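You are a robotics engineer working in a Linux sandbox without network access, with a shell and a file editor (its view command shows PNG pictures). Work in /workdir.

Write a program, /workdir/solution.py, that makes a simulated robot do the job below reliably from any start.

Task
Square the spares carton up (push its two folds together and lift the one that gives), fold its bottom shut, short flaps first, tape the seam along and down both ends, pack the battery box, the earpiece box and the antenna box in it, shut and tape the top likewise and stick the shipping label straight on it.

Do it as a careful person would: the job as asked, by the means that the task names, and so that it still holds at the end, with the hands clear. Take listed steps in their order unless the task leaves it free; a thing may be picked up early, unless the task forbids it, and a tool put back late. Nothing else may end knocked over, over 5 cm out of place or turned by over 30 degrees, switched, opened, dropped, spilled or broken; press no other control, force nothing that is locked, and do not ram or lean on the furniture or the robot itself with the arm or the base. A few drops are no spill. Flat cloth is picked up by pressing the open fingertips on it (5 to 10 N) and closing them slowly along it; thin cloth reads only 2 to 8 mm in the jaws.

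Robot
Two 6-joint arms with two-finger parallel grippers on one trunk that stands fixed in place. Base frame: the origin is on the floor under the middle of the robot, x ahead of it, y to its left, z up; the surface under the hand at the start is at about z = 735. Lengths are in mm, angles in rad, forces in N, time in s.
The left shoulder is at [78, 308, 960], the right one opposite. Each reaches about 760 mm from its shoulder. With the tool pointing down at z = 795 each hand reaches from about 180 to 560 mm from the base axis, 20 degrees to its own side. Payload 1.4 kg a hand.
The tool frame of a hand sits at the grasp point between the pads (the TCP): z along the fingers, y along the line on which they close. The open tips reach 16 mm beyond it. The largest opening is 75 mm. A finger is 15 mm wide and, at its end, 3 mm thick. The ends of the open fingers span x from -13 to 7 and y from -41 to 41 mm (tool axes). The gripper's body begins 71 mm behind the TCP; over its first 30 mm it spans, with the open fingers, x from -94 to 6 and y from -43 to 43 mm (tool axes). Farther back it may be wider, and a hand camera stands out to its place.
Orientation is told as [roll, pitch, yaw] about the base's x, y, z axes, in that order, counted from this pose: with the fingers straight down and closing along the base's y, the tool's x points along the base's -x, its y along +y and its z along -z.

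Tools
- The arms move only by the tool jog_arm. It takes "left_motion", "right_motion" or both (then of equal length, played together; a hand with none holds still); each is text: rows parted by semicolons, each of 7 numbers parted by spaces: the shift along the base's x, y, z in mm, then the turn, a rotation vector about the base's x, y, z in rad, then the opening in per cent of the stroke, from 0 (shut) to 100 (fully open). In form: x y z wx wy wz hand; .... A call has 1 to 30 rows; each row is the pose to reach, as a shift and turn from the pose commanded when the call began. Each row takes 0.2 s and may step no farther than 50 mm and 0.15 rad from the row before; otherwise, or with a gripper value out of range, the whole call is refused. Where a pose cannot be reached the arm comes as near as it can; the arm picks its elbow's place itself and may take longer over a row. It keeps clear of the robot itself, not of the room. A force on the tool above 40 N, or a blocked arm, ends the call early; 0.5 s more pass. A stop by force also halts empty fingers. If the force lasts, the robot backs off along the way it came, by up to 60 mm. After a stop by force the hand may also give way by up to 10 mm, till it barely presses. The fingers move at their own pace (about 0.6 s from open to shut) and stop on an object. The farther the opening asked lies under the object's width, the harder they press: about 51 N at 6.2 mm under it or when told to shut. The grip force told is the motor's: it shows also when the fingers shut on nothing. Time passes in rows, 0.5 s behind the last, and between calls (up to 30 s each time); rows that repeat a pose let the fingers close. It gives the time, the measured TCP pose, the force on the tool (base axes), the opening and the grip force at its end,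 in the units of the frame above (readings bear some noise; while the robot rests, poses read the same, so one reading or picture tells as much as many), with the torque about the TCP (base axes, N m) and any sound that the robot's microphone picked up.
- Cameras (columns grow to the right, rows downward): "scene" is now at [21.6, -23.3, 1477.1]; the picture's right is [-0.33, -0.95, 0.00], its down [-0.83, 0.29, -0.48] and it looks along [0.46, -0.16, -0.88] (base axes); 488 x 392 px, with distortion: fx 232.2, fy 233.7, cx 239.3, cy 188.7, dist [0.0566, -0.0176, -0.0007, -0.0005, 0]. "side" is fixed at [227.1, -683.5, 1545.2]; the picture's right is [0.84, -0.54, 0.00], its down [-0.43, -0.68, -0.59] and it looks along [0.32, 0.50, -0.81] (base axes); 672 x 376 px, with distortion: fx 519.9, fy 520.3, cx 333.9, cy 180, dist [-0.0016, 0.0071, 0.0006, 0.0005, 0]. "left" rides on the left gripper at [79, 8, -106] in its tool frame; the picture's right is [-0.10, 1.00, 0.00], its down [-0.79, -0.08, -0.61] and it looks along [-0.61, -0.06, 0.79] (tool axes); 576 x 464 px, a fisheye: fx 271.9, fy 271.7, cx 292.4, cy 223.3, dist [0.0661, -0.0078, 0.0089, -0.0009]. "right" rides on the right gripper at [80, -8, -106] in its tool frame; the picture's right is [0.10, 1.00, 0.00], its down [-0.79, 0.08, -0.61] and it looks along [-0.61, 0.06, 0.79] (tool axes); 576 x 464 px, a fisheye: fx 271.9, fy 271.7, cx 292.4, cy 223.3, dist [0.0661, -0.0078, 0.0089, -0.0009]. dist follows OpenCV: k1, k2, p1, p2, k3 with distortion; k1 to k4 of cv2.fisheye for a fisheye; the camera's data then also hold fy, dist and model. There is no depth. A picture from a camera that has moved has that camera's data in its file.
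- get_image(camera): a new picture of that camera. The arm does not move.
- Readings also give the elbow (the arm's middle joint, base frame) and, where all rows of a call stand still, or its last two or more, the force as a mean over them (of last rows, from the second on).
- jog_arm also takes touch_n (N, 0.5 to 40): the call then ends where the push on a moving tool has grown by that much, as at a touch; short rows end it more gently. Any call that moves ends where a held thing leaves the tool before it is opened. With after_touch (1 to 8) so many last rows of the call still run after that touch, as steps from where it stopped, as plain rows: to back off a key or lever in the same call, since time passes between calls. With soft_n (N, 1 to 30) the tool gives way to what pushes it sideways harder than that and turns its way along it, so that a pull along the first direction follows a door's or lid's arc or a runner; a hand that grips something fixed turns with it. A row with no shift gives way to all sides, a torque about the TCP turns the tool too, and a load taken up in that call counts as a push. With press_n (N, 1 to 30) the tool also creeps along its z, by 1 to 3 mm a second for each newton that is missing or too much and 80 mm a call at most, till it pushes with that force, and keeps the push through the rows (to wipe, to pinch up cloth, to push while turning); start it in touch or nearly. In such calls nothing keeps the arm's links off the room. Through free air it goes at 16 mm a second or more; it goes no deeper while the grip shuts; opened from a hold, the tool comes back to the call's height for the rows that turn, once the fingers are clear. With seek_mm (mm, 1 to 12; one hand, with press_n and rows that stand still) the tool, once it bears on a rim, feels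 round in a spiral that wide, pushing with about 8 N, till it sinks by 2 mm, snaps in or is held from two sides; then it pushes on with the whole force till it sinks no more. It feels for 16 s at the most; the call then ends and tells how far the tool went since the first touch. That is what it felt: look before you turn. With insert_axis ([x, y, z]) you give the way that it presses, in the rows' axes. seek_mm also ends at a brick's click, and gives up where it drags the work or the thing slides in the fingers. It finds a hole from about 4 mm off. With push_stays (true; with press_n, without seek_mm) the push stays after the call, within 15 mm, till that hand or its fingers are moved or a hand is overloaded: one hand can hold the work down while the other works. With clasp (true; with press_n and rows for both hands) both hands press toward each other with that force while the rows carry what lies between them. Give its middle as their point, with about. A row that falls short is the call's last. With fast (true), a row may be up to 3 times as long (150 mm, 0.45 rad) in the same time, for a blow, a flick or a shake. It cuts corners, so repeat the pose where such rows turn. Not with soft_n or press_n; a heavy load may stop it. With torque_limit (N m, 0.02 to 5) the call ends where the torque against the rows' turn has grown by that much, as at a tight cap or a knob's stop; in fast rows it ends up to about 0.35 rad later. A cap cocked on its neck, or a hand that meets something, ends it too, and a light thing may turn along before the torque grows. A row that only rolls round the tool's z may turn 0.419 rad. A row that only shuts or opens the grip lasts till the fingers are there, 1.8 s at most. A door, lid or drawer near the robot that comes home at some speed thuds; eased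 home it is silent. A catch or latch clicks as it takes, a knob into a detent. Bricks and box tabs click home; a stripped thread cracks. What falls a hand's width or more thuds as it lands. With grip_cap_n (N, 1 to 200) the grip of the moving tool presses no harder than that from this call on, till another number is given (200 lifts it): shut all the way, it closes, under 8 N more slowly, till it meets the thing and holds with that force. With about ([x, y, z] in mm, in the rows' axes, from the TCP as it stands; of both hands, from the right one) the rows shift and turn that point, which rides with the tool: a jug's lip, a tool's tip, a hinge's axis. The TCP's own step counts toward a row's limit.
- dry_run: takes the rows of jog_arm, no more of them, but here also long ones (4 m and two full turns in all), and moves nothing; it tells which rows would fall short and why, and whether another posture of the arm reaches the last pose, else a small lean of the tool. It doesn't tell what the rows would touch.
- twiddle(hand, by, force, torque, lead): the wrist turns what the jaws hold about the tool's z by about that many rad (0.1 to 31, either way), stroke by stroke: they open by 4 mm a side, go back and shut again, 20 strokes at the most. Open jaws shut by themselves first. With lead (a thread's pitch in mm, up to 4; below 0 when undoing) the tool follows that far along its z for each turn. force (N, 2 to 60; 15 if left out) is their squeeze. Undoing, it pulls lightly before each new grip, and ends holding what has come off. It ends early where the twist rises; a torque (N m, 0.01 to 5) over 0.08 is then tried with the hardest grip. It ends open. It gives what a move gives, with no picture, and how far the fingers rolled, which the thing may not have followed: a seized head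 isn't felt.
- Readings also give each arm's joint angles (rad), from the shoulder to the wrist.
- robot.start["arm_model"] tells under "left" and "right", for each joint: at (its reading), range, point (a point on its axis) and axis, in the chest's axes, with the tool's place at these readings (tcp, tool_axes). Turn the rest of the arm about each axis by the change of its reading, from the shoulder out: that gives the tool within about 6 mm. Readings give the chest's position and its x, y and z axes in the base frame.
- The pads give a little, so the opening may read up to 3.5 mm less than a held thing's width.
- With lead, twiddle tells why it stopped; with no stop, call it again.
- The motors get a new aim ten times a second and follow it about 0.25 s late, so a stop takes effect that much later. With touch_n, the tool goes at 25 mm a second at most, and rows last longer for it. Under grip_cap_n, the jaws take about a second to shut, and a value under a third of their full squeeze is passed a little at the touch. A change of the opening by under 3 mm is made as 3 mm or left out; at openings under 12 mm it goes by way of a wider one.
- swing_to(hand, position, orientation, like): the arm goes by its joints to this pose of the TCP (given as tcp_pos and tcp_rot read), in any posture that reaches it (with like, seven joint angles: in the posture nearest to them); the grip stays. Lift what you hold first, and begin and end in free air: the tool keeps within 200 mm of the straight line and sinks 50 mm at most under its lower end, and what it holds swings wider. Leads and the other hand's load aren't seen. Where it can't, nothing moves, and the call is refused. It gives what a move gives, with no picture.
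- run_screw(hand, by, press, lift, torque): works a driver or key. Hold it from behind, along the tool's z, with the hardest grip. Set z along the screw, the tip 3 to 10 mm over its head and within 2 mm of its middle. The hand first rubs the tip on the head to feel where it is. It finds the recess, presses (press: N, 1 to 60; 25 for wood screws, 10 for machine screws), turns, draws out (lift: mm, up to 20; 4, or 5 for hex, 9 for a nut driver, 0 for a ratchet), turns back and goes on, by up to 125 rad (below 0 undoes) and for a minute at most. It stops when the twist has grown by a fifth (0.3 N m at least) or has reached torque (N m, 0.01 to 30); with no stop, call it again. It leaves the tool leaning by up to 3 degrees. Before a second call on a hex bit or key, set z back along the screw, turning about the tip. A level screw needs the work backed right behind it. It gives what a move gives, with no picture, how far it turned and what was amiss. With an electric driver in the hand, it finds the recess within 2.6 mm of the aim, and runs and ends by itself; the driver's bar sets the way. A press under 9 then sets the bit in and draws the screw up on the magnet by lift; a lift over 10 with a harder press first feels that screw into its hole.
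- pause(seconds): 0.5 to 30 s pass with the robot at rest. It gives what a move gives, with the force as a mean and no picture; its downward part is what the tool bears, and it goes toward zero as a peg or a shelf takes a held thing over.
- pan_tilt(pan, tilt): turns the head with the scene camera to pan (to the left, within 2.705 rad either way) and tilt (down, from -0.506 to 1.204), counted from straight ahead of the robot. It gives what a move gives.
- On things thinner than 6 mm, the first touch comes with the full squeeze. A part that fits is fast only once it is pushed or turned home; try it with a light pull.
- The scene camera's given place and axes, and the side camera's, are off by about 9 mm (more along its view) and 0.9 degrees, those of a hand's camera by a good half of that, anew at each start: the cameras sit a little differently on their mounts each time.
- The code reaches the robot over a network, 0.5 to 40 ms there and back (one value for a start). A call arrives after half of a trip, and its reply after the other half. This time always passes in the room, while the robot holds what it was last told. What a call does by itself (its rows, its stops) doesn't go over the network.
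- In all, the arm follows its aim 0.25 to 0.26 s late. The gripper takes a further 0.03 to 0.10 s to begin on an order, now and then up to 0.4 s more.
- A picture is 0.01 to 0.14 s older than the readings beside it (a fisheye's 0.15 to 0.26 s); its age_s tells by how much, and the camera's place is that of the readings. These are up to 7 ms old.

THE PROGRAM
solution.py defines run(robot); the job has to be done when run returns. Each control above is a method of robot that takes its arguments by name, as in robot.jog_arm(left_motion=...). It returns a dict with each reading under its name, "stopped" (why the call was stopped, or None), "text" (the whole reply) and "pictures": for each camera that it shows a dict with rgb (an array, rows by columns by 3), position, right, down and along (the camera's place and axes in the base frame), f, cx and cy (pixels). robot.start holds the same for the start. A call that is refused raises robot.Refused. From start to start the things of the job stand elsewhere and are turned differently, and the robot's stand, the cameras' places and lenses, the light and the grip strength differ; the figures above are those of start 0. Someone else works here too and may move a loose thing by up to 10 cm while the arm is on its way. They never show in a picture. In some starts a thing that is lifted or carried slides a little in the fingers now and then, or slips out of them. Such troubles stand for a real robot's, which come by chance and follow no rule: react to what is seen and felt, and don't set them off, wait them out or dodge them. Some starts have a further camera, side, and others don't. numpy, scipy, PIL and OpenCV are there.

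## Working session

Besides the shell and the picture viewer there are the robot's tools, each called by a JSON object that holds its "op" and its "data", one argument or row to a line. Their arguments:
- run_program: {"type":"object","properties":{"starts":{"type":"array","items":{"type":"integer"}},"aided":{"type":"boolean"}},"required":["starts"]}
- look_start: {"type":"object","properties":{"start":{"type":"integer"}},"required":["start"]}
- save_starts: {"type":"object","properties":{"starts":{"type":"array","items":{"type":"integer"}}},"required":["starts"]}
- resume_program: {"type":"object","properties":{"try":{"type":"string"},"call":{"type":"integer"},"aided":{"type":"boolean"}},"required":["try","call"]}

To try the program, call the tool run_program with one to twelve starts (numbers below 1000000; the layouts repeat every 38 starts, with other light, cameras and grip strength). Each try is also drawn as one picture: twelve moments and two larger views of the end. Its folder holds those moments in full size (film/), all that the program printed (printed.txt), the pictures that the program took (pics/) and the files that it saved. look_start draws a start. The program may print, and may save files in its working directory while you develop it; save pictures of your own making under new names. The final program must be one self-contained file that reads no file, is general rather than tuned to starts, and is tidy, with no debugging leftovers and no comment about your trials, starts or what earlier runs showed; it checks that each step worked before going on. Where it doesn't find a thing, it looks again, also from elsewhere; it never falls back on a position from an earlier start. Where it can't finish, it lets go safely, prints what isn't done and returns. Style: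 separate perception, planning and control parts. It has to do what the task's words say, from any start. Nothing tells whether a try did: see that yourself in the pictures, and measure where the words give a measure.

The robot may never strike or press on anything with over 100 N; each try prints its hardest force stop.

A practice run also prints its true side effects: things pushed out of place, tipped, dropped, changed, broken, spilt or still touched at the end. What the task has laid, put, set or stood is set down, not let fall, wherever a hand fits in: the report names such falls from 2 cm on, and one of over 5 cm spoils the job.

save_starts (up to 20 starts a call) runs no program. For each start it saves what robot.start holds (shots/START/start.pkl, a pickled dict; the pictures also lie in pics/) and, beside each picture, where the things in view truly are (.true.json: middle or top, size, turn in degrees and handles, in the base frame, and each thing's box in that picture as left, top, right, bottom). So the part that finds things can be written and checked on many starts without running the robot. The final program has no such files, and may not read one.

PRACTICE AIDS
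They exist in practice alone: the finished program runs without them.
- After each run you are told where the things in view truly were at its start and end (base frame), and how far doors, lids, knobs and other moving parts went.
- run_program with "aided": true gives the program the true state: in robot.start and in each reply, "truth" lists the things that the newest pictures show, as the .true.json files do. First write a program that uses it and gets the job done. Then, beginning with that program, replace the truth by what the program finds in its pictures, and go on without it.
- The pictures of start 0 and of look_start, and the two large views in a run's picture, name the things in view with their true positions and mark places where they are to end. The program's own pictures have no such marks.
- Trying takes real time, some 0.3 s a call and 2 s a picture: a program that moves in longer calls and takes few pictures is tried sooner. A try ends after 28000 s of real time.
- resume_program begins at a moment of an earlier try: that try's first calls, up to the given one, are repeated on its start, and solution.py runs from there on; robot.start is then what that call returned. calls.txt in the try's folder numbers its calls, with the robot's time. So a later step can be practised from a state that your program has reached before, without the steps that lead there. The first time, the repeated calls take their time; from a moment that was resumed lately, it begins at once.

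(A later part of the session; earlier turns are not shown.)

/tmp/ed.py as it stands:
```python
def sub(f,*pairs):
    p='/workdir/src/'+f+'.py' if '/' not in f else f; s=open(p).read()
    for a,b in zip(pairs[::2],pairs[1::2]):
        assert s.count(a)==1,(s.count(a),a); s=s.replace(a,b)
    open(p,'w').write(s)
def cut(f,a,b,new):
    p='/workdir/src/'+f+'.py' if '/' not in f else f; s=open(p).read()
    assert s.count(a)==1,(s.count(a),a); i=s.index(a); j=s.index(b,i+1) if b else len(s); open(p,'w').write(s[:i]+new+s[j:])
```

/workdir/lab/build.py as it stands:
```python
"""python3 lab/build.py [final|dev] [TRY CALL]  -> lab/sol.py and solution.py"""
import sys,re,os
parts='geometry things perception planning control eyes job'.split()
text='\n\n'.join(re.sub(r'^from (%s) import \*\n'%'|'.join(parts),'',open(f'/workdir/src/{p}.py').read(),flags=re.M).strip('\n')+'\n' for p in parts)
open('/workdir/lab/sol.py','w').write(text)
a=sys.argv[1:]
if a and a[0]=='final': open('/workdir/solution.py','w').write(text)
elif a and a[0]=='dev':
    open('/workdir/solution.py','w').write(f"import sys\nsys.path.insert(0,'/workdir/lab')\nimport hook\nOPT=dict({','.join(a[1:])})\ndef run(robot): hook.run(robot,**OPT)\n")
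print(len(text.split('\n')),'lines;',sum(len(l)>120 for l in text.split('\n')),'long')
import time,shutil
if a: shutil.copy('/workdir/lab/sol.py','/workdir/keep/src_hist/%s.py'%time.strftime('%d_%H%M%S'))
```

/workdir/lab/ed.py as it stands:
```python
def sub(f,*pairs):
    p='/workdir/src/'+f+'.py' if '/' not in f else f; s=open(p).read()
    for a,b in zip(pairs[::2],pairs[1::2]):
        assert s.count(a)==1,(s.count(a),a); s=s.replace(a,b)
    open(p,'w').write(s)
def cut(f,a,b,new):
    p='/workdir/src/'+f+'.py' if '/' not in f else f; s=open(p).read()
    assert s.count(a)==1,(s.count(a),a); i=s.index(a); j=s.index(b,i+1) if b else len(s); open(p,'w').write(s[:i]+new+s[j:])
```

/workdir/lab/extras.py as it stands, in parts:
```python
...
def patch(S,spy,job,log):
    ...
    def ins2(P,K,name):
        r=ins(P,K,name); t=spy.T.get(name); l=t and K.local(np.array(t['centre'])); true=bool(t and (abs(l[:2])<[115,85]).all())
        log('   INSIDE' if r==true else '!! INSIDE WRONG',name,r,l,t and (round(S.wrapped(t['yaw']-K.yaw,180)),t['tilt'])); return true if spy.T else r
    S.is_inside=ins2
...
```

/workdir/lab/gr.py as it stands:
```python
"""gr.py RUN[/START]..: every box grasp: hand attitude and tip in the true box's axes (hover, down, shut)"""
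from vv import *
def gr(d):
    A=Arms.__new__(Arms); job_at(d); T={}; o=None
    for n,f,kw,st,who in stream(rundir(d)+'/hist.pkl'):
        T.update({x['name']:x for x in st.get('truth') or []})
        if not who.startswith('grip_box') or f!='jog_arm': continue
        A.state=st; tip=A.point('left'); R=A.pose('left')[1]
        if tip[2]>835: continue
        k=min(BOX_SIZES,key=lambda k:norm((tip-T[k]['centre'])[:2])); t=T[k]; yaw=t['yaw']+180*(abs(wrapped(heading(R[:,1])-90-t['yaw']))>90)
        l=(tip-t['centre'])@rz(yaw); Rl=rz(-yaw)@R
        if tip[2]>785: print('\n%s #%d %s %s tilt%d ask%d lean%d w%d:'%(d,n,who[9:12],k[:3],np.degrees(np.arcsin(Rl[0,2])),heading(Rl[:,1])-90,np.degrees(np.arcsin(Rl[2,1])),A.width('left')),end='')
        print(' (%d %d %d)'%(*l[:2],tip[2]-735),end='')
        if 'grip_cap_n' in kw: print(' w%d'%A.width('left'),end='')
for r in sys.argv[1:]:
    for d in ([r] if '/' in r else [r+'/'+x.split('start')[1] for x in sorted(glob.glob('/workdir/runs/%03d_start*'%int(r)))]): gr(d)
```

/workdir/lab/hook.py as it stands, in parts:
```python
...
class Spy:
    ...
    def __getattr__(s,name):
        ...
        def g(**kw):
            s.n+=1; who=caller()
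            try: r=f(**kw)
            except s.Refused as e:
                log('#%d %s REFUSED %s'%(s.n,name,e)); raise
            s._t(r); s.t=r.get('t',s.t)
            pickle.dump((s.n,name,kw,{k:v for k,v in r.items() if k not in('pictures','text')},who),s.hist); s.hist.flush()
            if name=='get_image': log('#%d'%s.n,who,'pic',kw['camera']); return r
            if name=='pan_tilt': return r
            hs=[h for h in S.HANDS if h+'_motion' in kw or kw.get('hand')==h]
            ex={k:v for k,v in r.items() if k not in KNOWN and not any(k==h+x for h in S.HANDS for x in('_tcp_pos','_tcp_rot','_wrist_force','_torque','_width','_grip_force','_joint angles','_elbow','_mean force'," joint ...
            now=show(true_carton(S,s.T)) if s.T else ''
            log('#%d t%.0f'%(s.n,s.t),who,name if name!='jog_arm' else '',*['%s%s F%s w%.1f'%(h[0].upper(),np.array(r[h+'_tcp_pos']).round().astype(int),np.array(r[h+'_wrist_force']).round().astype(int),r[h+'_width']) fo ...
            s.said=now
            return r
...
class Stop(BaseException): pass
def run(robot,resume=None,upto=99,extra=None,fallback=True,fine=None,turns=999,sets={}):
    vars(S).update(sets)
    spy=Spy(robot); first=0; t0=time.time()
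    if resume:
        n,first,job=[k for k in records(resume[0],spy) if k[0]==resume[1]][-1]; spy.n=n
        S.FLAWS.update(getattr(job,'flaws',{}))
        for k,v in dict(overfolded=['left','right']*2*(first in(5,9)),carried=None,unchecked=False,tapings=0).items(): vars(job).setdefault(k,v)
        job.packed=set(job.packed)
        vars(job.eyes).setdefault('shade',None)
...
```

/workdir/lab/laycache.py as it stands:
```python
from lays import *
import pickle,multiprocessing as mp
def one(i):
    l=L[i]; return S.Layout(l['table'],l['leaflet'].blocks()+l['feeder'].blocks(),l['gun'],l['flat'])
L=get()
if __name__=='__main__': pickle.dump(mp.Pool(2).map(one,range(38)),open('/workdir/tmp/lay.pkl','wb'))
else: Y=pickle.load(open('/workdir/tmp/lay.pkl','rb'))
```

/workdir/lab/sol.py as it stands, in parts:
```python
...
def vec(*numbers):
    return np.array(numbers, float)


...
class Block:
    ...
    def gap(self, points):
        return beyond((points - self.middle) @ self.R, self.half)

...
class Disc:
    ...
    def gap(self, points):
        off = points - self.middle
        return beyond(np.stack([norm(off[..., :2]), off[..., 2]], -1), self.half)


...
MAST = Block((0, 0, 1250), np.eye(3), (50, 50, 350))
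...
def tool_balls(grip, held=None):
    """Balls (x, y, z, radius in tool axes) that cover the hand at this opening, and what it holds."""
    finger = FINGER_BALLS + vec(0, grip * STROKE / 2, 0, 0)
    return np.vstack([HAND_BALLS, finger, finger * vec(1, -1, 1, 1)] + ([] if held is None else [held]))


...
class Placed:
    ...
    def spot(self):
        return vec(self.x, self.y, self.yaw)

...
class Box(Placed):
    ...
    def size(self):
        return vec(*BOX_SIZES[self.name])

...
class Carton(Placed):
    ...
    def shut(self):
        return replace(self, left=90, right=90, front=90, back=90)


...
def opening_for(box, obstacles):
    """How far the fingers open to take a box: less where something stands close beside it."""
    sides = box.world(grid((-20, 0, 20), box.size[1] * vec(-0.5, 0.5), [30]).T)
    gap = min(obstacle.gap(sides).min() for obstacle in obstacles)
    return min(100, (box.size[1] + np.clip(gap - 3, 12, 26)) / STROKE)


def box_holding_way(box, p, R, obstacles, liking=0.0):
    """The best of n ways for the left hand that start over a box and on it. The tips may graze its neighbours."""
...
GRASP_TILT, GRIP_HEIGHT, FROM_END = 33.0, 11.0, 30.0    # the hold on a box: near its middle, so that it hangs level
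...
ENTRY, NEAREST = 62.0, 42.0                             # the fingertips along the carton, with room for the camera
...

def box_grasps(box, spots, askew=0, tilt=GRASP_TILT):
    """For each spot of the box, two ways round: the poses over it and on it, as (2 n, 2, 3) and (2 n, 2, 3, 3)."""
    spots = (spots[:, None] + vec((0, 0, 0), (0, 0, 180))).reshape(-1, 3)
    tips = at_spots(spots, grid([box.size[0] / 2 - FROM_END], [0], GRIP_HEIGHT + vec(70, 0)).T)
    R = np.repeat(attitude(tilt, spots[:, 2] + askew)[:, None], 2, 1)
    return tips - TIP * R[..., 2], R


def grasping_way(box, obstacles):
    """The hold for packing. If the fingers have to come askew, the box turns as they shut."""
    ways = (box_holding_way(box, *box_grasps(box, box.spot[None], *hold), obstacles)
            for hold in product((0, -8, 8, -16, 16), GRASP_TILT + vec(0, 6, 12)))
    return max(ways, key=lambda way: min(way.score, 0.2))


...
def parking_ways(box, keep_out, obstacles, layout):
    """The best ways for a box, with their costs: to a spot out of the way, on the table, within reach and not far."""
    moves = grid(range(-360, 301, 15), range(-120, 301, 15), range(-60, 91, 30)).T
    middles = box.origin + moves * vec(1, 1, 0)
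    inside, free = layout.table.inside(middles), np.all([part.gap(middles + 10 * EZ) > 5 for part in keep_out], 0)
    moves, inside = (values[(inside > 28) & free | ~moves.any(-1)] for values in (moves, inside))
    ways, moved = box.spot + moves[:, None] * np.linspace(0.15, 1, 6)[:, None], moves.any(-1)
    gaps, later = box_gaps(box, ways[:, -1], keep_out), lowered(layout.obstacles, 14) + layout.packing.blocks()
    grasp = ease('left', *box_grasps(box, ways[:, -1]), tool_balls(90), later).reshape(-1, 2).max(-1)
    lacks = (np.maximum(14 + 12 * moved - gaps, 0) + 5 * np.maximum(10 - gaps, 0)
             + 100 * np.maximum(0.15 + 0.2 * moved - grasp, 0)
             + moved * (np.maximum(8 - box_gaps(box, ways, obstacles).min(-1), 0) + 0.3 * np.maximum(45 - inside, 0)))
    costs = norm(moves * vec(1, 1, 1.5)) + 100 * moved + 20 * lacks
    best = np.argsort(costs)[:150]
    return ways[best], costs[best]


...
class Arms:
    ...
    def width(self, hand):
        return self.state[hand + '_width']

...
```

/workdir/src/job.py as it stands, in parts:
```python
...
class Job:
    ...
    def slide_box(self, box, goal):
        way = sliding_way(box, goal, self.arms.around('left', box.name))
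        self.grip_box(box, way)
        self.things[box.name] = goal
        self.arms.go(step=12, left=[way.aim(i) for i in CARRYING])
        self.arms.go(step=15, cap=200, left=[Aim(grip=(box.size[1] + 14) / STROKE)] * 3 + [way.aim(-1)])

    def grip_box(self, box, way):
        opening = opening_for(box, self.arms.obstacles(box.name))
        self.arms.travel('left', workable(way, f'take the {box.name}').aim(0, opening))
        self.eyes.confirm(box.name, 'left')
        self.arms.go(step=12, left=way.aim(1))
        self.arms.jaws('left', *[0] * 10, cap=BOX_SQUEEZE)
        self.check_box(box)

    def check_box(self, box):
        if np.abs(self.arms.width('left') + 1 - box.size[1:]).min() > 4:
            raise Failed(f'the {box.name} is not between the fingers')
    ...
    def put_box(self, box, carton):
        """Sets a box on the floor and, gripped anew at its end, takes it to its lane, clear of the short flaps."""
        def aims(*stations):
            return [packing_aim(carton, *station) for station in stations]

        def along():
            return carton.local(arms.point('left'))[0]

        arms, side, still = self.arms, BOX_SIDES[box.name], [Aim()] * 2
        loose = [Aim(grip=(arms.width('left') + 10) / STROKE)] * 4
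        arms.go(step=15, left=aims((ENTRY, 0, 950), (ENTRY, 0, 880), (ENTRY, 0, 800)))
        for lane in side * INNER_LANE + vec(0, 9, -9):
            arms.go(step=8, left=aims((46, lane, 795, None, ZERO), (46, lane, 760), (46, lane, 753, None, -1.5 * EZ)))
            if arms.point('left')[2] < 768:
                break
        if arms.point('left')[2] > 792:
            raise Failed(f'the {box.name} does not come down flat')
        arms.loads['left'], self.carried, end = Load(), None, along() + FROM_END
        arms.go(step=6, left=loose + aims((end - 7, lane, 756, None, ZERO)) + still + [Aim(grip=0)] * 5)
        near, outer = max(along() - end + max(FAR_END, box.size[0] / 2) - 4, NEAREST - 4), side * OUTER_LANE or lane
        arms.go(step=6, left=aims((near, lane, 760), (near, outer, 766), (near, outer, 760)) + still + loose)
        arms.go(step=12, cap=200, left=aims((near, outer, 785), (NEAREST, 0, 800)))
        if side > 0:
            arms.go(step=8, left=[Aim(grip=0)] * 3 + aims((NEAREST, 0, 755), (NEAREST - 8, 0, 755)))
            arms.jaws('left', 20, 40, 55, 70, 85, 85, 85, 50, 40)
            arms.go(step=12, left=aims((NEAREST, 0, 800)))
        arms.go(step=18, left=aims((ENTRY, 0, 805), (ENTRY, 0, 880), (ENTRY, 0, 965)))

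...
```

{"op": "resume_program", "data": {
  "try": "098_start27",
  "call": 309,
  "aided": true
}}

```text
start 27: the program ran to its end; ended at 628 s after 45 calls; force stops 0; side effects: ship battery is still touched; picture: runs/100_start27/film.png
truly, at the start (base frame, mm): spares carton middle [400.0, -195.0, 737.0], turned -90.0 degrees; battery box middle [413.0, -3.0, 749.0], turned -147.0 degrees; spares carton inside top [355.0, -195.0, 823.0], turned -90.0 degrees; earpiece box middle [492.0, 173.0, 751.0], turned 6.0 degrees; antenna box middle [275.0, 130.0, 748.0], turned -44.0 degrees; shipping label middle [550.0, 50.0, 810.0], turned -90.0 degrees; spares carton left bottom flap middle [310.0, -160.0, 744.0], turned to 0.0 degrees (shut 90.0, open 0.0); spares carton front bottom flap middle [306.0, -195.0, 737.0], turned to 0.0 degrees (shut 90.0, open 0.0); spares carton left wall middle [400.0, -160.0, 744.0], turned to 2.0 degrees (shut 90.0, open 0.0); spares carton back bottom flap middle [306.0, -365.0, 747.0], turned to 0.0 degrees (shut 90.0, open 0.0); spares carton left top flap middle [490.0, -160.0, 744.0], turned to 0.0 degrees (shut 90.0, open 0.0); spares carton front top flap middle [494.0, -195.0, 737.0], turned to 0.0 degrees (shut 90.0, open 0.0); spares carton back wall middle [400.0, -365.0, 747.0], turned to 178.0 degrees (shut 90.0, open 0.0); spares carton right bottom flap middle [310.0, -400.0, 740.0], turned to -0.0 degrees (shut 90.0, open 0.0); spares carton right wall middle [400.0, -400.0, 740.0], turned to 2.0 degrees (shut 90.0, open 0.0); spares carton back top flap middle [494.0, -365.0, 747.0], turned to 0.0 degrees (shut 90.0, open 0.0)
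truly, at the end (base frame, mm): spares carton middle [462.0, -58.0, 787.0], turned -50.0 degrees; battery box middle [435.0, 91.0, 749.0], turned -151.0 degrees; earpiece box middle [520.0, 172.0, 751.0], turned 36.0 degrees; antenna box middle [275.0, 130.0, 748.0], turned -44.0 degrees; shipping label middle [550.0, 50.0, 810.0], turned -90.0 degrees; label feeder middle [576.0, 50.0, 772.0], turned -90.0 degrees; spares carton left wall middle [319.0, -23.0, 787.0], turned to 87.7 degrees (shut 90.0, open 0.0); spares carton left bottom flap middle [349.0, -55.0, 741.0], turned to 89.9 degrees (shut 90.0, open 0.0); spares carton front top flap middle [462.0, -59.0, 881.0], turned to 1.1 degrees (shut 90.0, open 0.0); spares carton left top flap middle [320.0, -24.0, 877.0], turned to 1.4 degrees (shut 90.0, open 0.0); red tape gun middle [368.0, -659.0, 764.0], turned 37.0 degrees; spares carton back wall middle [334.0, -175.0, 787.0], turned to 92.3 degrees (shut 90.0, open 0.0); spares carton right wall middle [476.0, -210.0, 787.0], turned to 87.7 degrees (shut 90.0, open 0.0); spares carton back top flap middle [334.0, -174.0, 881.0], turned to 1.2 degrees (shut 90.0, open 0.0); spares carton right top flap middle [477.0, -210.0, 877.0], turned to 0.0 degrees (shut 90.0, open 0.0)
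truly, parts that move: spares carton left bottom flap turns from 90 (shut) to 0 (open) degrees: 0 at the start, 0 to 90 on the way, 89.9 at the end; spares carton front bottom flap turns from 90 (shut) to 0 (open) degrees: 0 at the start, 0 to 90.2 on the way, 90.2 at the end; spares carton left wall turns from 90 (shut) to 0 (open) degrees: 2 at the start, 2 to 87.7 on the way, 87.7 at the end; spares carton back bottom flap turns from 90 (shut) to 0 (open) degrees: 0 at the start, 0 to 90.2 on the way, 90.2 at the end; spares carton left top flap turns from 90 (shut) to 0 (open) degrees: 0 at the start, 0 to 1.4 on the way, 1.4 at the end; spares carton front top flap turns from 90 (shut) to 0 (open) degrees: 0 at the start, 0 to 1.1 on the way, 1.1 at the end; spares carton back wall turns from 90 (shut) to 0 (open) degrees: 178 at the start, 92.3 to 178 on the way, 92.3 at the end; spares carton right bottom flap turns from 90 (shut) to 0 (open) degrees: -0 at the start, -0 to 90 on the way, 89.9 at the end
#317 Trouble: the battery box is not between the fingers.
#340 Trouble: the battery box is not between the fingers.
#353 Trouble: the battery box is not between the fingers.
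```

```bash
cd /workdir; export OMP_NUM_THREADS=1 PYTHONPATH=$PYTHONPATH:lab:tmp; python3 lab/gr.py 100; echo; python3 lab/pk.py 100/27 | grep " put "; cat tmp/l0.txt tmp/l1.txt | sort -n | awk 'NF>4{$2="";$3="";$4="";printf "%s; ",$0}' | tr -s ' '
```

```text
100/27 #314 tak bat tilt33 ask-2 lean0 w74: (17 1 80) (24 59 24) (23 30 25) w0
100/27 #337 tak bat tilt36 ask-17 lean0 w74: (29 0 83) (28 -1 11) (29 2 11) w56
100/27 #350 tak bat tilt31 ask-17 lean0 w74: (16 0 84) (15 -1 11) (17 2 11) w58
2 2spots; 3 pack3:0.32; 4 flat3:0.32; 12 flat1:0.28; 13 2spots; 18 2spots; 21 2spots; 27 flat2:0.25; 31 pack3:0.32; 
```

```bash
cd /workdir; export OMP_NUM_THREADS=1 PYTHONPATH=$PYTHONPATH:lab:tmp; cat > tmp/e.py <<'E'
from ed import *
sub('planning','def box_grasps(box, spots, askew=0, tilt=GRASP_TILT):','def box_grasps(box, spots, tilt=GRASP_TILT):','spots[:, 2] + askew)','spots[:, 2])',
'''    """The hold for packing. If the fingers have to come askew, the box turns as they shut."""
    ways = (box_holding_way(box, *box_grasps(box, box.spot[None], *hold), obstacles)
            for hold in product((0, -8, 8, -16, 16), GRASP_TILT + vec(0, 6, 12)))
''','''    """The hold for packing, with the hand tilted a little more or less if need be."""
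    ways = (box_holding_way(box, *box_grasps(box, box.spot[None], GRASP_TILT + more), obstacles)
            for more in (0, 6, -5, 12))
''',
'+ 100 * np.maximum(0.15 + 0.2 * moved - grasp, 0)','+ 100 * np.maximum(0.15 + 0.2 * moved - grasp, 0) + 25 * (grasp < 0.05)',
'tool_balls(90), later)',"tool_balls(opening_for(box, [MAST])), later)")
sub('job','''        self.check_box(box)

    def check_box(self, box):
        if np.abs(self.arms.width('left') + 1 - box.size[1:]).min() > 4:''','''        self.check_box(box, 10)

    def check_box(self, box, slack=4):
        if np.abs(self.arms.width('left') + 1 - box.size[1:]).min() > slack:''',
'''        self.grip_box(box, way)
        level''','''        self.grip_box(box, way)
        self.check_box(box)
        level''')
sub('planning',"tool_balls(opening_for(box, [MAST])), later)","tool_balls(opening_for(box, [])), later)","gap = min(obstacle.gap(sides).min() for obstacle in obstacles)","gap = min((obstacle.gap(sides).min() for obstacle in obstacles), default=np.inf)")
E
python3 tmp/e.py; python3 lab/build.py dev upto=7 "resume=('098_start27',309)"; (python3 lab/laycache.py && python3 lab/parksim.py > tmp/park.txt 2>&1 &) > /dev/null 2>&1 &
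```

```text
2880 lines; 17 long
```

{"op": "resume_program", "data": {
  "try": "098_start27",
  "call": 309,
  "aided": true
}}

```text
start 27: the program ran to its end; ended at 772 s after 98 calls; force stops 0; side effects: none; picture: runs/101_start27/film.png
truly, at the start (base frame, mm): spares carton middle [400.0, -195.0, 737.0], turned -90.0 degrees; battery box middle [413.0, -3.0, 749.0], turned -147.0 degrees; spares carton inside top [355.0, -195.0, 823.0], turned -90.0 degrees; earpiece box middle [492.0, 173.0, 751.0], turned 6.0 degrees; antenna box middle [275.0, 130.0, 748.0], turned -44.0 degrees; shipping label middle [550.0, 50.0, 810.0], turned -90.0 degrees; spares carton left bottom flap middle [310.0, -160.0, 744.0], turned to 0.0 degrees (shut 90.0, open 0.0); spares carton front bottom flap middle [306.0, -195.0, 737.0], turned to 0.0 degrees (shut 90.0, open 0.0); spares carton left wall middle [400.0, -160.0, 744.0], turned to 2.0 degrees (shut 90.0, open 0.0); spares carton back bottom flap middle [306.0, -365.0, 747.0], turned to 0.0 degrees (shut 90.0, open 0.0); spares carton left top flap middle [490.0, -160.0, 744.0], turned to 0.0 degrees (shut 90.0, open 0.0); spares carton front top flap middle [494.0, -195.0, 737.0], turned to 0.0 degrees (shut 90.0, open 0.0); spares carton back wall middle [400.0, -365.0, 747.0], turned to 178.0 degrees (shut 90.0, open 0.0); spares carton right bottom flap middle [310.0, -400.0, 740.0], turned to -0.0 degrees (shut 90.0, open 0.0); spares carton right wall middle [400.0, -400.0, 740.0], turned to 2.0 degrees (shut 90.0, open 0.0); spares carton back top flap middle [494.0, -365.0, 747.0], turned to 0.0 degrees (shut 90.0, open 0.0)
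truly, at the end (base frame, mm): spares carton middle [431.0, -114.0, 787.0], turned -63.0 degrees; battery box middle [308.0, -193.0, 755.0], turned 117.0 degrees; spares carton inside top [354.0, -153.0, 743.0], turned -63.0 degrees; earpiece box middle [415.0, -138.0, 757.0], turned 117.0 degrees; antenna box middle [351.0, -150.0, 755.0], turned -61.0 degrees; shipping label middle [550.0, 50.0, 810.0], turned -90.0 degrees; spares carton back top flap middle [280.0, -198.0, 881.0], turned to 1.2 degrees (shut 90.0, open 0.0); spares carton left top flap middle [300.0, -48.0, 877.0], turned to 1.1 degrees (shut 90.0, open 0.0); spares carton front top flap middle [430.0, -114.0, 881.0], turned to 1.3 degrees (shut 90.0, open 0.0); spares carton right top flap middle [411.0, -264.0, 877.0], turned to 0.0 degrees (shut 90.0, open 0.0); spares carton back wall middle [279.0, -199.0, 787.0], turned to 92.2 degrees (shut 90.0, open 0.0); spares carton left wall middle [299.0, -48.0, 787.0], turned to 87.8 degrees (shut 90.0, open 0.0); spares carton back bottom flap middle [318.0, -179.0, 737.0], turned to 90.1 degrees (shut 90.0, open 0.0); spares carton right wall middle [411.0, -265.0, 787.0], turned to 87.8 degrees (shut 90.0, open 0.0); spares carton left bottom flap middle [321.0, -85.0, 741.0], turned to 89.8 degrees (shut 90.0, open 0.0); spares carton front bottom flap middle [392.0, -133.0, 737.0], turned to 90.1 degrees (shut 90.0, open 0.0)
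truly, parts that move: spares carton left bottom flap turns from 90 (shut) to 0 (open) degrees: 0 at the start, 0 to 90 on the way, 89.8 at the end; spares carton front bottom flap turns from 90 (shut) to 0 (open) degrees: 0 at the start, 0 to 90.2 on the way, 90.1 at the end; spares carton left wall turns from 90 (shut) to 0 (open) degrees: 2 at the start, 2 to 87.8 on the way, 87.8 at the end; spares carton back bottom flap turns from 90 (shut) to 0 (open) degrees: 0 at the start, 0 to 90.2 on the way, 90.1 at the end; spares carton left top flap turns from 90 (shut) to 0 (open) degrees: 0 at the start, 0 to 1.4 on the way, 1.1 at the end; spares carton front top flap turns from 90 (shut) to 0 (open) degrees: 0 at the start, 0 to 1.3 on the way, 1.3 at the end; spares carton back wall turns from 90 (shut) to 0 (open) degrees: 178 at the start, 92.2 to 178 on the way, 92.2 at the end; spares carton right bottom flap turns from 90 (shut) to 0 (open) degrees: -0 at the start, -0 to 90 on the way, 89.8 at the end
#317 Trouble: the battery box is not between the fingers.
```

```bash
cd /workdir; export OMP_NUM_THREADS=1 PYTHONPATH=$PYTHONPATH:lab:tmp; python3 lab/gr.py 101; echo; python3 lab/pk.py 101/27 | grep " put "; cat tmp/park.txt
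```

```text
101/27 #314 tak bat tilt32 ask-2 lean0 w74: (19 15 79) (24 59 23) (24 31 25) w0
101/27 #337 tak bat tilt39 ask0 lean0 w74: (16 0 83) (15 0 12) (16 3 10) w51
101/27 #359 sli ear tilt0 ask13 lean0 w74: (-3 -2 63) (0 -2 16) (-1 2 14) w53
101/27 #369 tak ear tilt32 ask0 lean0 w74: (4 0 81) (4 1 12) (5 -2 11) w48
101/27 #391 tak ant tilt33 ask0 lean0 w60: (34 1 82) (31 1 11) (31 0 11) w32
345 put 55 1 792 w52 bat 38 0 794 y1 t9  
346 put 44 -19 760 w52 bat 28 -19 762 y1 t7  
347 put 67 -17 755 w52 bat 26 -19 756 y2 t4  
348 put 51 -41 760 w62 bat 9 -46 755 y3 t3 ear -205 306 751 y-84 t0 ant -291 73 748 y16 t0  
349 put 48 3 797 w62  
350 put 69 4 961 w62  
377 put 60 0 798 w48 ear 54 0 797 y0 t0  
378 put 43 22 758 w48 ear 38 20 758 y0 t0  
379 put 67 21 755 w49 ear 36 21 759 y3 t0  
380 put 46 46 761 w59 ear 15 48 757 y1 t4  
381 put 41 1 796 w59  
382 put 40 0 754 w0 ant -287 73 748 y16 t0  
383 put 41 3 756 w30 bat 12 -58 755 y0 t3 ear 11 61 757 y0 t4 ant -292 58 748 y19 t0  
384 put 43 3 796 w30  
385 put 68 6 961 w30  
399 put 62 4 799 w33 ant 26 0 801 y1 t1  
400 put 43 0 753 w33 ant 9 0 756 y1 t1  
401 put 69 1 760 w32  
402 put 51 1 758 w43 ant -7 0 755 y2 t0  
403 put 41 1 796 w43  
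404 put 64 2 961 w43  
```

```bash
cd /workdir; export OMP_NUM_THREADS=1 PYTHONPATH=$PYTHONPATH:lab:tmp; python3 - <<'E'
from ed import *
sub('job','box.size[0] / 2) - 4, NEAREST - 4)','box.size[0] / 2) - 2, NEAREST)')
sub('/workdir/lab/extras.py','return true if spy.T else r','return r')
sub('/workdir/lab/hook.py','fallback=True','fallback=False')
E
while pgrep -f "laycache|parksim" >/dev/null; do sleep 5; done; cat tmp/park.txt; python3 lab/build.py dev
```

```text
0:a42 e33 b150t F; 1:b75t e54 F; 2:a182t b150; 3:e33t a47 b106t F; 4:e21 F SQ-0.01; 5:a60 e105t F; 6:b90 a30t e114 F; 7:e76 b138t F; 8:b42t e96t F F; 9:a47t e61 F; 10:e54t a47 b87t F; 11:e33 a45t b154t F; 12:b75t e15t a54 F; 13:b80 e75t a54*0.4(0.10) a33 F; 14:e45 b47t F; 15:b91 F F; 16:e33 b75t F; 17:a54 e96t F; 18:e105t a75t b189 F; 19:e120t b33t F; 20:e45 a0t F; 21:e60t a123t F; 22:b106t F; 23:b30 e90t F F; 24:b63 e135t*0.4(-0.00) e90*0.4(0.08) e61 F; 25:e138t a42 F; 26:b60 a33 e106t F; 27:b150t F SQ-0.05; 28:e129t F; 29:b75 e67t; 30:e127 F; 31:b54 e120t a120; 32:e47t b63 F; 33:a60t e135t*0.4(-0.13) e106t*0.4(-0.28) e45t F; 34:e114t*0.4 e47t*0.7 e14 a47t b123 F; 35:a45 F; 36:b47 e128 F; 37:F;
2880 lines; 17 long
```

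{"op": "run_program", "data": {
  "starts": [12,13,14,15,16,17,19,20,21,22,23,25],
  "aided": true
}}

```text
start 12: the program ran to its end; ended at 1123 s after 553 calls; force stops 0; side effects: none; picture: runs/102_start12/film.png
truly, at the start (base frame, mm): spares carton middle [461.0, -180.0, 737.0], turned -105.0 degrees; battery box middle [496.0, 35.0, 749.0], turned 48.0 degrees; spares carton inside top [418.0, -168.0, 823.0], turned -105.0 degrees; earpiece box middle [590.0, 124.0, 751.0], turned 93.0 degrees; antenna box middle [365.0, 77.0, 748.0], turned 159.0 degrees; shipping label middle [603.0, 3.0, 810.0], turned -95.0 degrees; spares carton back bottom flap middle [327.0, -320.0, 747.0], turned to 0.0 degrees (shut 90.0, open 0.0); spares carton back wall middle [418.0, -344.0, 747.0], turned to 178.0 degrees (shut 90.0, open 0.0); spares carton right bottom flap middle [322.0, -355.0, 740.0], turned to -0.0 degrees (shut 90.0, open 0.0); spares carton right wall middle [409.0, -378.0, 740.0], turned to 2.0 degrees (shut 90.0, open 0.0); spares carton front bottom flap middle [370.0, -156.0, 737.0], turned to 0.0 degrees (shut 90.0, open 0.0); spares carton left bottom flap middle [383.0, -123.0, 744.0], turned to 0.0 degrees (shut 90.0, open 0.0); spares carton back top flap middle [509.0, -368.0, 747.0], turned to 0.0 degrees (shut 90.0, open 0.0); spares carton left wall middle [470.0, -146.0, 744.0], turned to 2.0 degrees (shut 90.0, open 0.0); spares carton right top flap middle [496.0, -401.0, 740.0], turned to -0.0 degrees (shut 90.0, open 0.0); spares carton front top flap middle [552.0, -203.0, 737.0], turned to 0.0 degrees (shut 90.0, open 0.0)
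truly, at the end (base frame, mm): spares carton middle [521.0, -127.0, 787.0], turned -43.0 degrees; battery box middle [425.0, -237.0, 755.0], turned 136.0 degrees; spares carton inside top [462.0, -190.0, 743.0], turned -43.0 degrees; earpiece box middle [513.0, -155.0, 757.0], turned 137.0 degrees; antenna box middle [456.0, -189.0, 755.0], turned 137.0 degrees; shipping label middle [495.0, -151.0, 840.0], turned -136.0 degrees; red tape gun middle [447.0, -610.0, 764.0], turned 6.0 degrees; spares carton back wall middle [398.0, -249.0, 787.0], turned to 88.1 degrees (shut 90.0, open 0.0); spares carton back top flap middle [427.0, -218.0, 838.0], turned to 90.2 degrees (shut 90.0, open 0.0); spares carton right top flap middle [518.0, -241.0, 833.0], turned to 91.1 degrees (shut 90.0, open 0.0); spares carton right wall middle [548.0, -272.0, 787.0], turned to 91.9 degrees (shut 90.0, open 0.0); spares carton back bottom flap middle [427.0, -218.0, 737.0], turned to 90.0 degrees (shut 90.0, open 0.0); spares carton left top flap middle [401.0, -135.0, 834.0], turned to 90.2 degrees (shut 90.0, open 0.0)
truly, parts that move: spares carton back bottom flap turns from 90 (shut) to 0 (open) degrees: 0 at the start, -12.5 to 90.3 on the way, 90 at the end; spares carton back wall turns from 90 (shut) to 0 (open) degrees: 178 at the start, 45 to 178 on the way, 88.1 at the end; spares carton right bottom flap turns from 90 (shut) to 0 (open) degrees: -0 at the start, -0 to 150.6 on the way, 89.7 at the end; spares carton right wall turns from 90 (shut) to 0 (open) degrees: 2 at the start, 2 to 135 on the way, 91.9 at the end; spares carton front bottom flap turns from 90 (shut) to 0 (open) degrees: 0 at the start, -0.6 to 90.3 on the way, 90 at the end; spares carton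 left bottom flap turns from 90 (shut) to 0 (open) degrees: 0 at the start, 0 to 147.6 on the way, 89.7 at the end; spares carton back top flap turns from 90 (shut) to 0 (open) degrees: 0 at the start, -1 to 90.3 on the way, 90.2 at the end; spares carton left wall turns from 90 (shut) to 0 (open) degrees: 2 at the start, 2 to 135 on the way, 91.9 at the end

start 13: the program ran to its end; ended at 820 s after 468 calls; force stops 0; side effects: none; picture: runs/102_start13/film.png
truly, at the start (base frame, mm): spares carton middle [488.0, -232.0, 737.0], turned -110.0 degrees; battery box middle [403.0, 66.0, 749.0], turned 146.0 degrees; spares carton inside top [446.0, -216.0, 823.0], turned -110.0 degrees; earpiece box middle [523.0, 9.0, 751.0], turned -160.0 degrees; antenna box middle [650.0, 102.0, 748.0], turned -4.0 degrees; shipping label middle [654.0, -9.0, 810.0], turned -105.0 degrees; spares carton back bottom flap middle [341.0, -359.0, 747.0], turned to 0.0 degrees (shut 90.0, open 0.0); spares carton front bottom flap middle [400.0, -199.0, 737.0], turned to 0.0 degrees (shut 90.0, open 0.0); spares carton left bottom flap middle [415.0, -168.0, 744.0], turned to 0.0 degrees (shut 90.0, open 0.0); spares carton right bottom flap middle [332.0, -393.0, 740.0], turned to -0.0 degrees (shut 90.0, open 0.0); spares carton back wall middle [429.0, -391.0, 747.0], turned to 178.0 degrees (shut 90.0, open 0.0); spares carton left wall middle [500.0, -199.0, 744.0], turned to 2.0 degrees (shut 90.0, open 0.0); spares carton right wall middle [416.0, -424.0, 740.0], turned to 2.0 degrees (shut 90.0, open 0.0); spares carton back top flap middle [517.0, -424.0, 747.0], turned to 0.0 degrees (shut 90.0, open 0.0); spares carton front top flap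 middle [576.0, -264.0, 737.0], turned to 0.0 degrees (shut 90.0, open 0.0); spares carton left top flap middle [584.0, -230.0, 744.0], turned to 0.0 degrees (shut 90.0, open 0.0)
truly, at the end (base frame, mm): spares carton middle [509.0, -63.0, 787.0], turned -63.0 degrees; battery box middle [357.0, 121.0, 749.0], turned 146.0 degrees; spares carton inside top [432.0, -102.0, 743.0], turned -63.0 degrees; earpiece box middle [563.0, 58.0, 751.0], turned 175.0 degrees; antenna box middle [623.0, 129.0, 748.0], turned -33.0 degrees; shipping label middle [654.0, -9.0, 810.0], turned -105.0 degrees; spares carton front top flap middle [508.0, -63.0, 881.0], turned to 0.8 degrees (shut 90.0, open 0.0); spares carton left top flap middle [376.0, 4.0, 877.0], turned to 1.5 degrees (shut 90.0, open 0.0); spares carton left wall middle [376.0, 5.0, 787.0], turned to 89.4 degrees (shut 90.0, open 0.0); spares carton back top flap middle [356.0, -144.0, 881.0], turned to 1.2 degrees (shut 90.0, open 0.0); spares carton right top flap middle [488.0, -211.0, 877.0], turned to -0.0 degrees (shut 90.0, open 0.0); spares carton front bottom flap middle [470.0, -82.0, 737.0], turned to 90.2 degrees (shut 90.0, open 0.0); label feeder middle [679.0, -16.0, 772.0], turned -105.0 degrees; spares carton left bottom flap middle [396.0, -33.0, 741.0], turned to 89.9 degrees (shut 90.0, open 0.0); spares carton back wall middle [355.0, -144.0, 787.0], turned to 90.6 degrees (shut 90.0, open 0.0); spares carton back bottom flap middle [394.0, -124.0, 737.0], turned to 90.2 degrees (shut 90.0, open 0.0)
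truly, parts that move: spares carton back bottom flap turns from 90 (shut) to 0 (open) degrees: 0 at the start, -10.6 to 90.3 on the way, 90.2 at the end; spares carton front bottom flap turns from 90 (shut) to 0 (open) degrees: 0 at the start, -0.5 to 90.3 on the way, 90.2 at the end; spares carton left bottom flap turns from 90 (shut) to 0 (open) degrees: 0 at the start, -0.9 to 145.2 on the way, 89.9 at the end; spares carton right bottom flap turns from 90 (shut) to 0 (open) degrees: -0 at the start, -0 to 142.4 on the way, 89.9 at the end; spares carton back wall turns from 90 (shut) to 0 (open) degrees: 178 at the start, 45 to 178 on the way, 90.6 at the end; spares carton left wall turns from 90 (shut) to 0 (open) degrees: 2 at the start, 2 to 135 on the way, 89.4 at the end; spares carton right wall turns from 90 (shut) to 0 (open) degrees: 2 at the start, 2 to 135 on the way, 89.4 at the end; spares carton back top flap turns from 90 (shut) to 0 (open) degrees: 0 at the start, -4.2 to 3.6 on the way, 1.2 at the end
#96 Trouble: the earpiece box is not between the fingers.
#421 Trouble: the earpiece box was not found.
#444 Trouble: the earpiece box was not found.

start 14: the program ran to its end; ended at 1180 s after 582 calls; force stops 0; side effects: none; picture: runs/102_start14/film.png
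truly, at the start (base frame, mm): spares carton middle [450.0, -95.0, 737.0], turned -90.0 degrees; battery box middle [361.0, 78.0, 749.0], turned -26.0 degrees; spares carton inside top [405.0, -95.0, 823.0], turned -90.0 degrees; earpiece box middle [301.0, 179.0, 751.0], turned 46.0 degrees; antenna box middle [401.0, 253.0, 748.0], turned -83.0 degrees; shipping label middle [600.0, 150.0, 810.0], turned -90.0 degrees; spares carton front bottom flap middle [356.0, -95.0, 737.0], turned to 0.0 degrees (shut 90.0, open 0.0); spares carton left bottom flap middle [360.0, -60.0, 744.0], turned to 0.0 degrees (shut 90.0, open 0.0); spares carton back bottom flap middle [356.0, -265.0, 747.0], turned to 0.0 degrees (shut 90.0, open 0.0); spares carton left wall middle [450.0, -60.0, 744.0], turned to 2.0 degrees (shut 90.0, open 0.0); spares carton right bottom flap middle [360.0, -300.0, 740.0], turned to -0.0 degrees (shut 90.0, open 0.0); spares carton back wall middle [450.0, -265.0, 747.0], turned to 178.0 degrees (shut 90.0, open 0.0); spares carton right wall middle [450.0, -300.0, 740.0], turned to 2.0 degrees (shut 90.0, open 0.0); label feeder middle [626.0, 150.0, 772.0], turned -90.0 degrees; spares carton left top flap middle [540.0, -60.0, 744.0], turned to 0.0 degrees (shut 90.0, open 0.0); spares carton front top flap middle [544.0, -95.0, 737.0], turned to 0.0 degrees (shut 90.0, open 0.0)
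truly, at the end (base frame, mm): spares carton middle [537.0, -101.0, 787.0], turned -43.0 degrees; battery box middle [442.0, -212.0, 755.0], turned 137.0 degrees; spares carton inside top [478.0, -164.0, 743.0], turned -43.0 degrees; earpiece box middle [531.0, -131.0, 757.0], turned -43.0 degrees; antenna box middle [468.0, -159.0, 755.0], turned -42.0 degrees; shipping label middle [510.0, -132.0, 840.0], turned -133.0 degrees; red tape gun middle [464.0, -519.0, 764.0], turned 11.0 degrees; spares carton back wall middle [416.0, -226.0, 787.0], turned to 88.9 degrees (shut 90.0, open 0.0); spares carton back top flap middle [446.0, -194.0, 838.0], turned to 90.2 degrees (shut 90.0, open 0.0); spares carton right top flap middle [535.0, -216.0, 834.0], turned to 90.1 degrees (shut 90.0, open 0.0); label feeder middle [626.0, 150.0, 772.0], turned -90.0 degrees
truly, parts that move: spares carton front bottom flap turns from 90 (shut) to 0 (open) degrees: 0 at the start, -0.3 to 90.3 on the way, 90 at the end; spares carton left bottom flap turns from 90 (shut) to 0 (open) degrees: 0 at the start, 0 to 147.5 on the way, 89.7 at the end; spares carton back bottom flap turns from 90 (shut) to 0 (open) degrees: 0 at the start, -7.6 to 90.3 on the way, 90 at the end; spares carton left wall turns from 90 (shut) to 0 (open) degrees: 2 at the start, 2 to 135 on the way, 91.1 at the end; spares carton right bottom flap turns from 90 (shut) to 0 (open) degrees: -0 at the start, -0 to 148.9 on the way, 89.7 at the end; spares carton back wall turns from 90 (shut) to 0 (open) degrees: 178 at the start, 45 to 178 on the way, 88.9 at the end; spares carton right wall turns from 90 (shut) to 0 (open) degrees: 2 at the start, 2 to 135 on the way, 91.1 at the end; spares carton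 left top flap turns from 90 (shut) to 0 (open) degrees: 0 at the start, -0.1 to 139.4 on the way, 90 at the end
#313 Trouble: the battery box is not between the fingers.

start 15: the program ran to its end; ended at 470 s after 245 calls; force stops 0; side effects: none; picture: runs/102_start15/film.png
truly, at the start (base frame, mm): spares carton middle [408.0, -106.0, 737.0], turned -5.0 degrees; battery box middle [398.0, 149.0, 749.0], turned -104.0 degrees; spares carton inside top [404.0, -150.0, 823.0], turned -5.0 degrees; earpiece box middle [457.0, 266.0, 751.0], turned 28.0 degrees; antenna box middle [347.0, 303.0, 748.0], turned 59.0 degrees; shipping label middle [592.0, 280.0, 810.0], turned -105.0 degrees; spares carton left wall middle [373.0, -103.0, 744.0], turned to 2.0 degrees (shut 90.0, open 0.0); spares carton left top flap middle [380.0, -13.0, 744.0], turned to 0.0 degrees (shut 90.0, open 0.0); spares carton left bottom flap middle [365.0, -193.0, 744.0], turned to 0.0 degrees (shut 90.0, open 0.0); spares carton front top flap middle [416.0, -12.0, 737.0], turned to 0.0 degrees (shut 90.0, open 0.0); spares carton front bottom flap middle [400.0, -199.0, 737.0], turned to 0.0 degrees (shut 90.0, open 0.0); label feeder middle [617.0, 274.0, 772.0], turned -105.0 degrees; spares carton back wall middle [577.0, -120.0, 747.0], turned to 178.0 degrees (shut 90.0, open 0.0); spares carton back top flap middle [585.0, -27.0, 747.0], turned to 0.0 degrees (shut 90.0, open 0.0); spares carton back bottom flap middle [569.0, -214.0, 747.0], turned to 0.0 degrees (shut 90.0, open 0.0); spares carton right bottom flap middle [605.0, -213.0, 740.0], turned to -0.0 degrees (shut 90.0, open 0.0)
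truly, at the end (base frame, mm): spares carton middle [418.0, -254.0, 871.0], turned -25.0 degrees; battery box middle [362.0, 178.0, 749.0], turned -164.0 degrees; spares carton inside top [455.0, -175.0, 916.0], turned -25.0 degrees; earpiece box middle [457.0, 266.0, 751.0], turned 28.0 degrees; antenna box middle [347.0, 303.0, 748.0], turned 59.0 degrees; shipping label middle [592.0, 280.0, 810.0], turned -105.0 degrees; spares carton back bottom flap middle [490.0, -117.0, 961.0], turned to 26.8 degrees (shut 90.0, open 0.0); spares carton left bottom flap middle [386.0, -144.0, 925.0], turned to 81.3 degrees (shut 90.0, open 0.0); spares carton back wall middle [498.0, -100.0, 871.0], turned to 92.3 degrees (shut 90.0, open 0.0); spares carton left wall middle [348.0, -124.0, 871.0], turned to 87.7 degrees (shut 90.0, open 0.0); spares carton front bottom flap middle [418.0, -254.0, 965.0], turned to -0.4 degrees (shut 90.0, open 0.0); spares carton right bottom flap middle [530.0, -209.0, 919.0], turned to 89.3 degrees (shut 90.0, open 0.0); spares carton back top flap middle [498.0, -100.0, 778.0], turned to 0.9 degrees (shut 90.0, open 0.0); spares carton left top flap middle [348.0, -125.0, 782.0], turned to 0.3 degrees (shut 90.0, open 0.0); spares carton front top flap middle [418.0, -253.0, 778.0], turned to 1.1 degrees (shut 90.0, open 0.0); red tape gun middle [417.0, -532.0, 765.0], turned 41.0 degrees
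truly, parts that move: spares carton left wall turns from 90 (shut) to 0 (open) degrees: 2 at the start, 2 to 135 on the way, 87.7 at the end; spares carton left top flap turns from 90 (shut) to 0 (open) degrees: 0 at the start, 0 to 0.4 on the way, 0.3 at the end; spares carton left bottom flap turns from 90 (shut) to 0 (open) degrees: 0 at the start, 0 to 138.5 on the way, 81.3 at the end; spares carton front top flap turns from 90 (shut) to 0 (open) degrees: 0 at the start, 0 to 3.8 on the way, 1.1 at the end; spares carton front bottom flap turns from 90 (shut) to 0 (open) degrees: 0 at the start, -0.4 to 0.1 on the way, -0.4 at the end; spares carton back wall turns from 90 (shut) to 0 (open) degrees: 178 at the start, 45 to 178 on the way, 92.3 at the end; spares carton back top flap turns from 90 (shut) to 0 (open) degrees: 0 at the start, -2.8 to 2.9 on the way, 0.9 at the end; spares carton back bottom flap turns from 90 (shut) to 0 (open) degrees: 0 at the start, -11.5 to 51.4 on the way, 26.8 at the end
#212 Trouble: the back flap does not give.
#228 Trouble: the flap is not between the fingers.
#236 Trouble: the flap is not between the fingers.

start 16: the program ran to its end; ended at 1129 s after 554 calls; force stops 1, the hardest at 40 N; side effects: none; picture: runs/102_start16/film.png
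truly, at the start (base frame, mm): spares carton middle [371.0, -128.0, 737.0], turned -64.0 degrees; battery box middle [467.0, 142.0, 749.0], turned -66.0 degrees; spares carton inside top [331.0, -148.0, 823.0], turned -64.0 degrees; earpiece box middle [465.0, 250.0, 751.0], turned -78.0 degrees; antenna box middle [334.0, 143.0, 748.0], turned 19.0 degrees; shipping label middle [638.0, 123.0, 810.0], turned -70.0 degrees; spares carton left wall middle [355.0, -96.0, 744.0], turned to 2.0 degrees (shut 90.0, open 0.0); spares carton front bottom flap middle [287.0, -170.0, 737.0], turned to 0.0 degrees (shut 90.0, open 0.0); spares carton left bottom flap middle [274.0, -136.0, 744.0], turned to 0.0 degrees (shut 90.0, open 0.0); spares carton left top flap middle [435.0, -56.0, 744.0], turned to 0.0 degrees (shut 90.0, open 0.0); spares carton front top flap middle [454.0, -86.0, 737.0], turned to 0.0 degrees (shut 90.0, open 0.0); spares carton back wall middle [446.0, -280.0, 747.0], turned to 178.0 degrees (shut 90.0, open 0.0); spares carton back bottom flap middle [362.0, -322.0, 747.0], turned to 0.0 degrees (shut 90.0, open 0.0); spares carton right wall middle [462.0, -311.0, 740.0], turned to 2.0 degrees (shut 90.0, open 0.0); spares carton back top flap middle [530.0, -238.0, 747.0], turned to 0.0 degrees (shut 90.0, open 0.0); spares carton right bottom flap middle [381.0, -351.0, 740.0], turned to -0.0 degrees (shut 90.0, open 0.0)
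truly, at the end (base frame, mm): spares carton middle [546.0, -95.0, 787.0], turned -43.0 degrees; battery box middle [450.0, -205.0, 755.0], turned -43.0 degrees; spares carton inside top [487.0, -158.0, 743.0], turned -43.0 degrees; earpiece box middle [538.0, -124.0, 757.0], turned -43.0 degrees; antenna box middle [487.0, -159.0, 755.0], turned -41.0 degrees; shipping label middle [525.0, -130.0, 840.0], turned -134.0 degrees; red tape gun middle [527.0, -477.0, 764.0], turned 4.0 degrees; spares carton back wall middle [422.0, -217.0, 787.0], turned to 88.0 degrees (shut 90.0, open 0.0); spares carton back top flap middle [452.0, -185.0, 838.0], turned to 90.2 degrees (shut 90.0, open 0.0); spares carton right top flap middle [543.0, -209.0, 834.0], turned to 90.0 degrees (shut 90.0, open 0.0)
truly, parts that move: spares carton left wall turns from 90 (shut) to 0 (open) degrees: 2 at the start, 2 to 135 on the way, 92 at the end; spares carton front bottom flap turns from 90 (shut) to 0 (open) degrees: 0 at the start, -0.5 to 90.3 on the way, 90 at the end; spares carton left bottom flap turns from 90 (shut) to 0 (open) degrees: 0 at the start, 0 to 149.3 on the way, 89.7 at the end; spares carton left top flap turns from 90 (shut) to 0 (open) degrees: 0 at the start, 0 to 147.9 on the way, 90 at the end; spares carton front top flap turns from 90 (shut) to 0 (open) degrees: 0 at the start, -2.7 to 90.3 on the way, 90.3 at the end; spares carton back wall turns from 90 (shut) to 0 (open) degrees: 178 at the start, 45 to 178 on the way, 88 at the end; spares carton back bottom flap turns from 90 (shut) to 0 (open) degrees: 0 at the start, -9.9 to 90.3 on the way, 90 at the end; spares carton right wall turns from 90 (shut) to 0 (open) degrees: 2 at the start, 2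 to 135 on the way, 92 at the end
#124 Trouble: a move ended early: stopped in row 2 (left hand): the force on the tool passed it

start 17: the program ran to its end; ended at 1019 s after 513 calls; force stops 0; side effects: ship earpiece broken; picture: runs/102_start17/film.png
truly, at the start (base frame, mm): spares carton middle [443.0, -152.0, 737.0], turned -105.0 degrees; battery box middle [332.0, 86.0, 749.0], turned -59.0 degrees; spares carton inside top [400.0, -140.0, 823.0], turned -105.0 degrees; earpiece box middle [467.0, 72.0, 751.0], turned -9.0 degrees; antenna box middle [459.0, 176.0, 748.0], turned -180.0 degrees; shipping label middle [628.0, 126.0, 810.0], turned -61.0 degrees; spares carton left bottom flap middle [366.0, -94.0, 744.0], turned to 0.0 degrees (shut 90.0, open 0.0); spares carton front bottom flap middle [353.0, -127.0, 737.0], turned to 0.0 degrees (shut 90.0, open 0.0); spares carton back bottom flap middle [308.0, -291.0, 747.0], turned to 0.0 degrees (shut 90.0, open 0.0); spares carton left wall middle [452.0, -118.0, 744.0], turned to 2.0 degrees (shut 90.0, open 0.0); spares carton right bottom flap middle [302.0, -326.0, 740.0], turned to -0.0 degrees (shut 90.0, open 0.0); spares carton back wall middle [398.0, -316.0, 747.0], turned to 178.0 degrees (shut 90.0, open 0.0); spares carton right wall middle [389.0, -350.0, 740.0], turned to 2.0 degrees (shut 90.0, open 0.0); spares carton left top flap middle [539.0, -142.0, 744.0], turned to 0.0 degrees (shut 90.0, open 0.0); spares carton front top flap middle [534.0, -177.0, 737.0], turned to 0.0 degrees (shut 90.0, open 0.0); spares carton back top flap middle [489.0, -341.0, 747.0], turned to 0.0 degrees (shut 90.0, open 0.0)
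truly, at the end (base frame, mm): spares carton middle [541.0, -100.0, 787.0], turned -44.0 degrees; battery box middle [443.0, -208.0, 755.0], turned -44.0 degrees; spares carton inside top [481.0, -163.0, 743.0], turned -44.0 degrees; earpiece box middle [535.0, -129.0, 757.0], turned -44.0 degrees; antenna box middle [476.0, -163.0, 755.0], turned 137.0 degrees; shipping label middle [511.0, -129.0, 840.0], turned -135.0 degrees; red tape gun middle [511.0, -512.0, 764.0], turned 19.0 degrees; spares carton back wall middle [416.0, -221.0, 787.0], turned to 88.0 degrees (shut 90.0, open 0.0); spares carton back top flap middle [446.0, -190.0, 838.0], turned to 90.2 degrees (shut 90.0, open 0.0); spares carton right top flap middle [536.0, -214.0, 834.0], turned to 90.0 degrees (shut 90.0, open 0.0)
truly, parts that move: spares carton left bottom flap turns from 90 (shut) to 0 (open) degrees: 0 at the start, 0 to 144.6 on the way, 89.7 at the end; spares carton front bottom flap turns from 90 (shut) to 0 (open) degrees: 0 at the start, -0.2 to 90.3 on the way, 90 at the end; spares carton back bottom flap turns from 90 (shut) to 0 (open) degrees: 0 at the start, -10.4 to 90.3 on the way, 90 at the end; spares carton left wall turns from 90 (shut) to 0 (open) degrees: 2 at the start, 2 to 135 on the way, 92 at the end; spares carton right bottom flap turns from 90 (shut) to 0 (open) degrees: -0 at the start, -0 to 145.3 on the way, 89.7 at the end; spares carton back wall turns from 90 (shut) to 0 (open) degrees: 178 at the start, 45 to 178 on the way, 88 at the end; spares carton right wall turns from 90 (shut) to 0 (open) degrees: 2 at the start, 2 to 135 on the way, 92 at the end; spares carton left top flap turns from 90 (shut) to 0 (open) degrees: 0 at the start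, 0 to 145.5 on the way, 90 at the end

start 19: the program ran to its end; ended at 1061 s after 520 calls; force stops 0; side effects: none; picture: runs/102_start19/film.png
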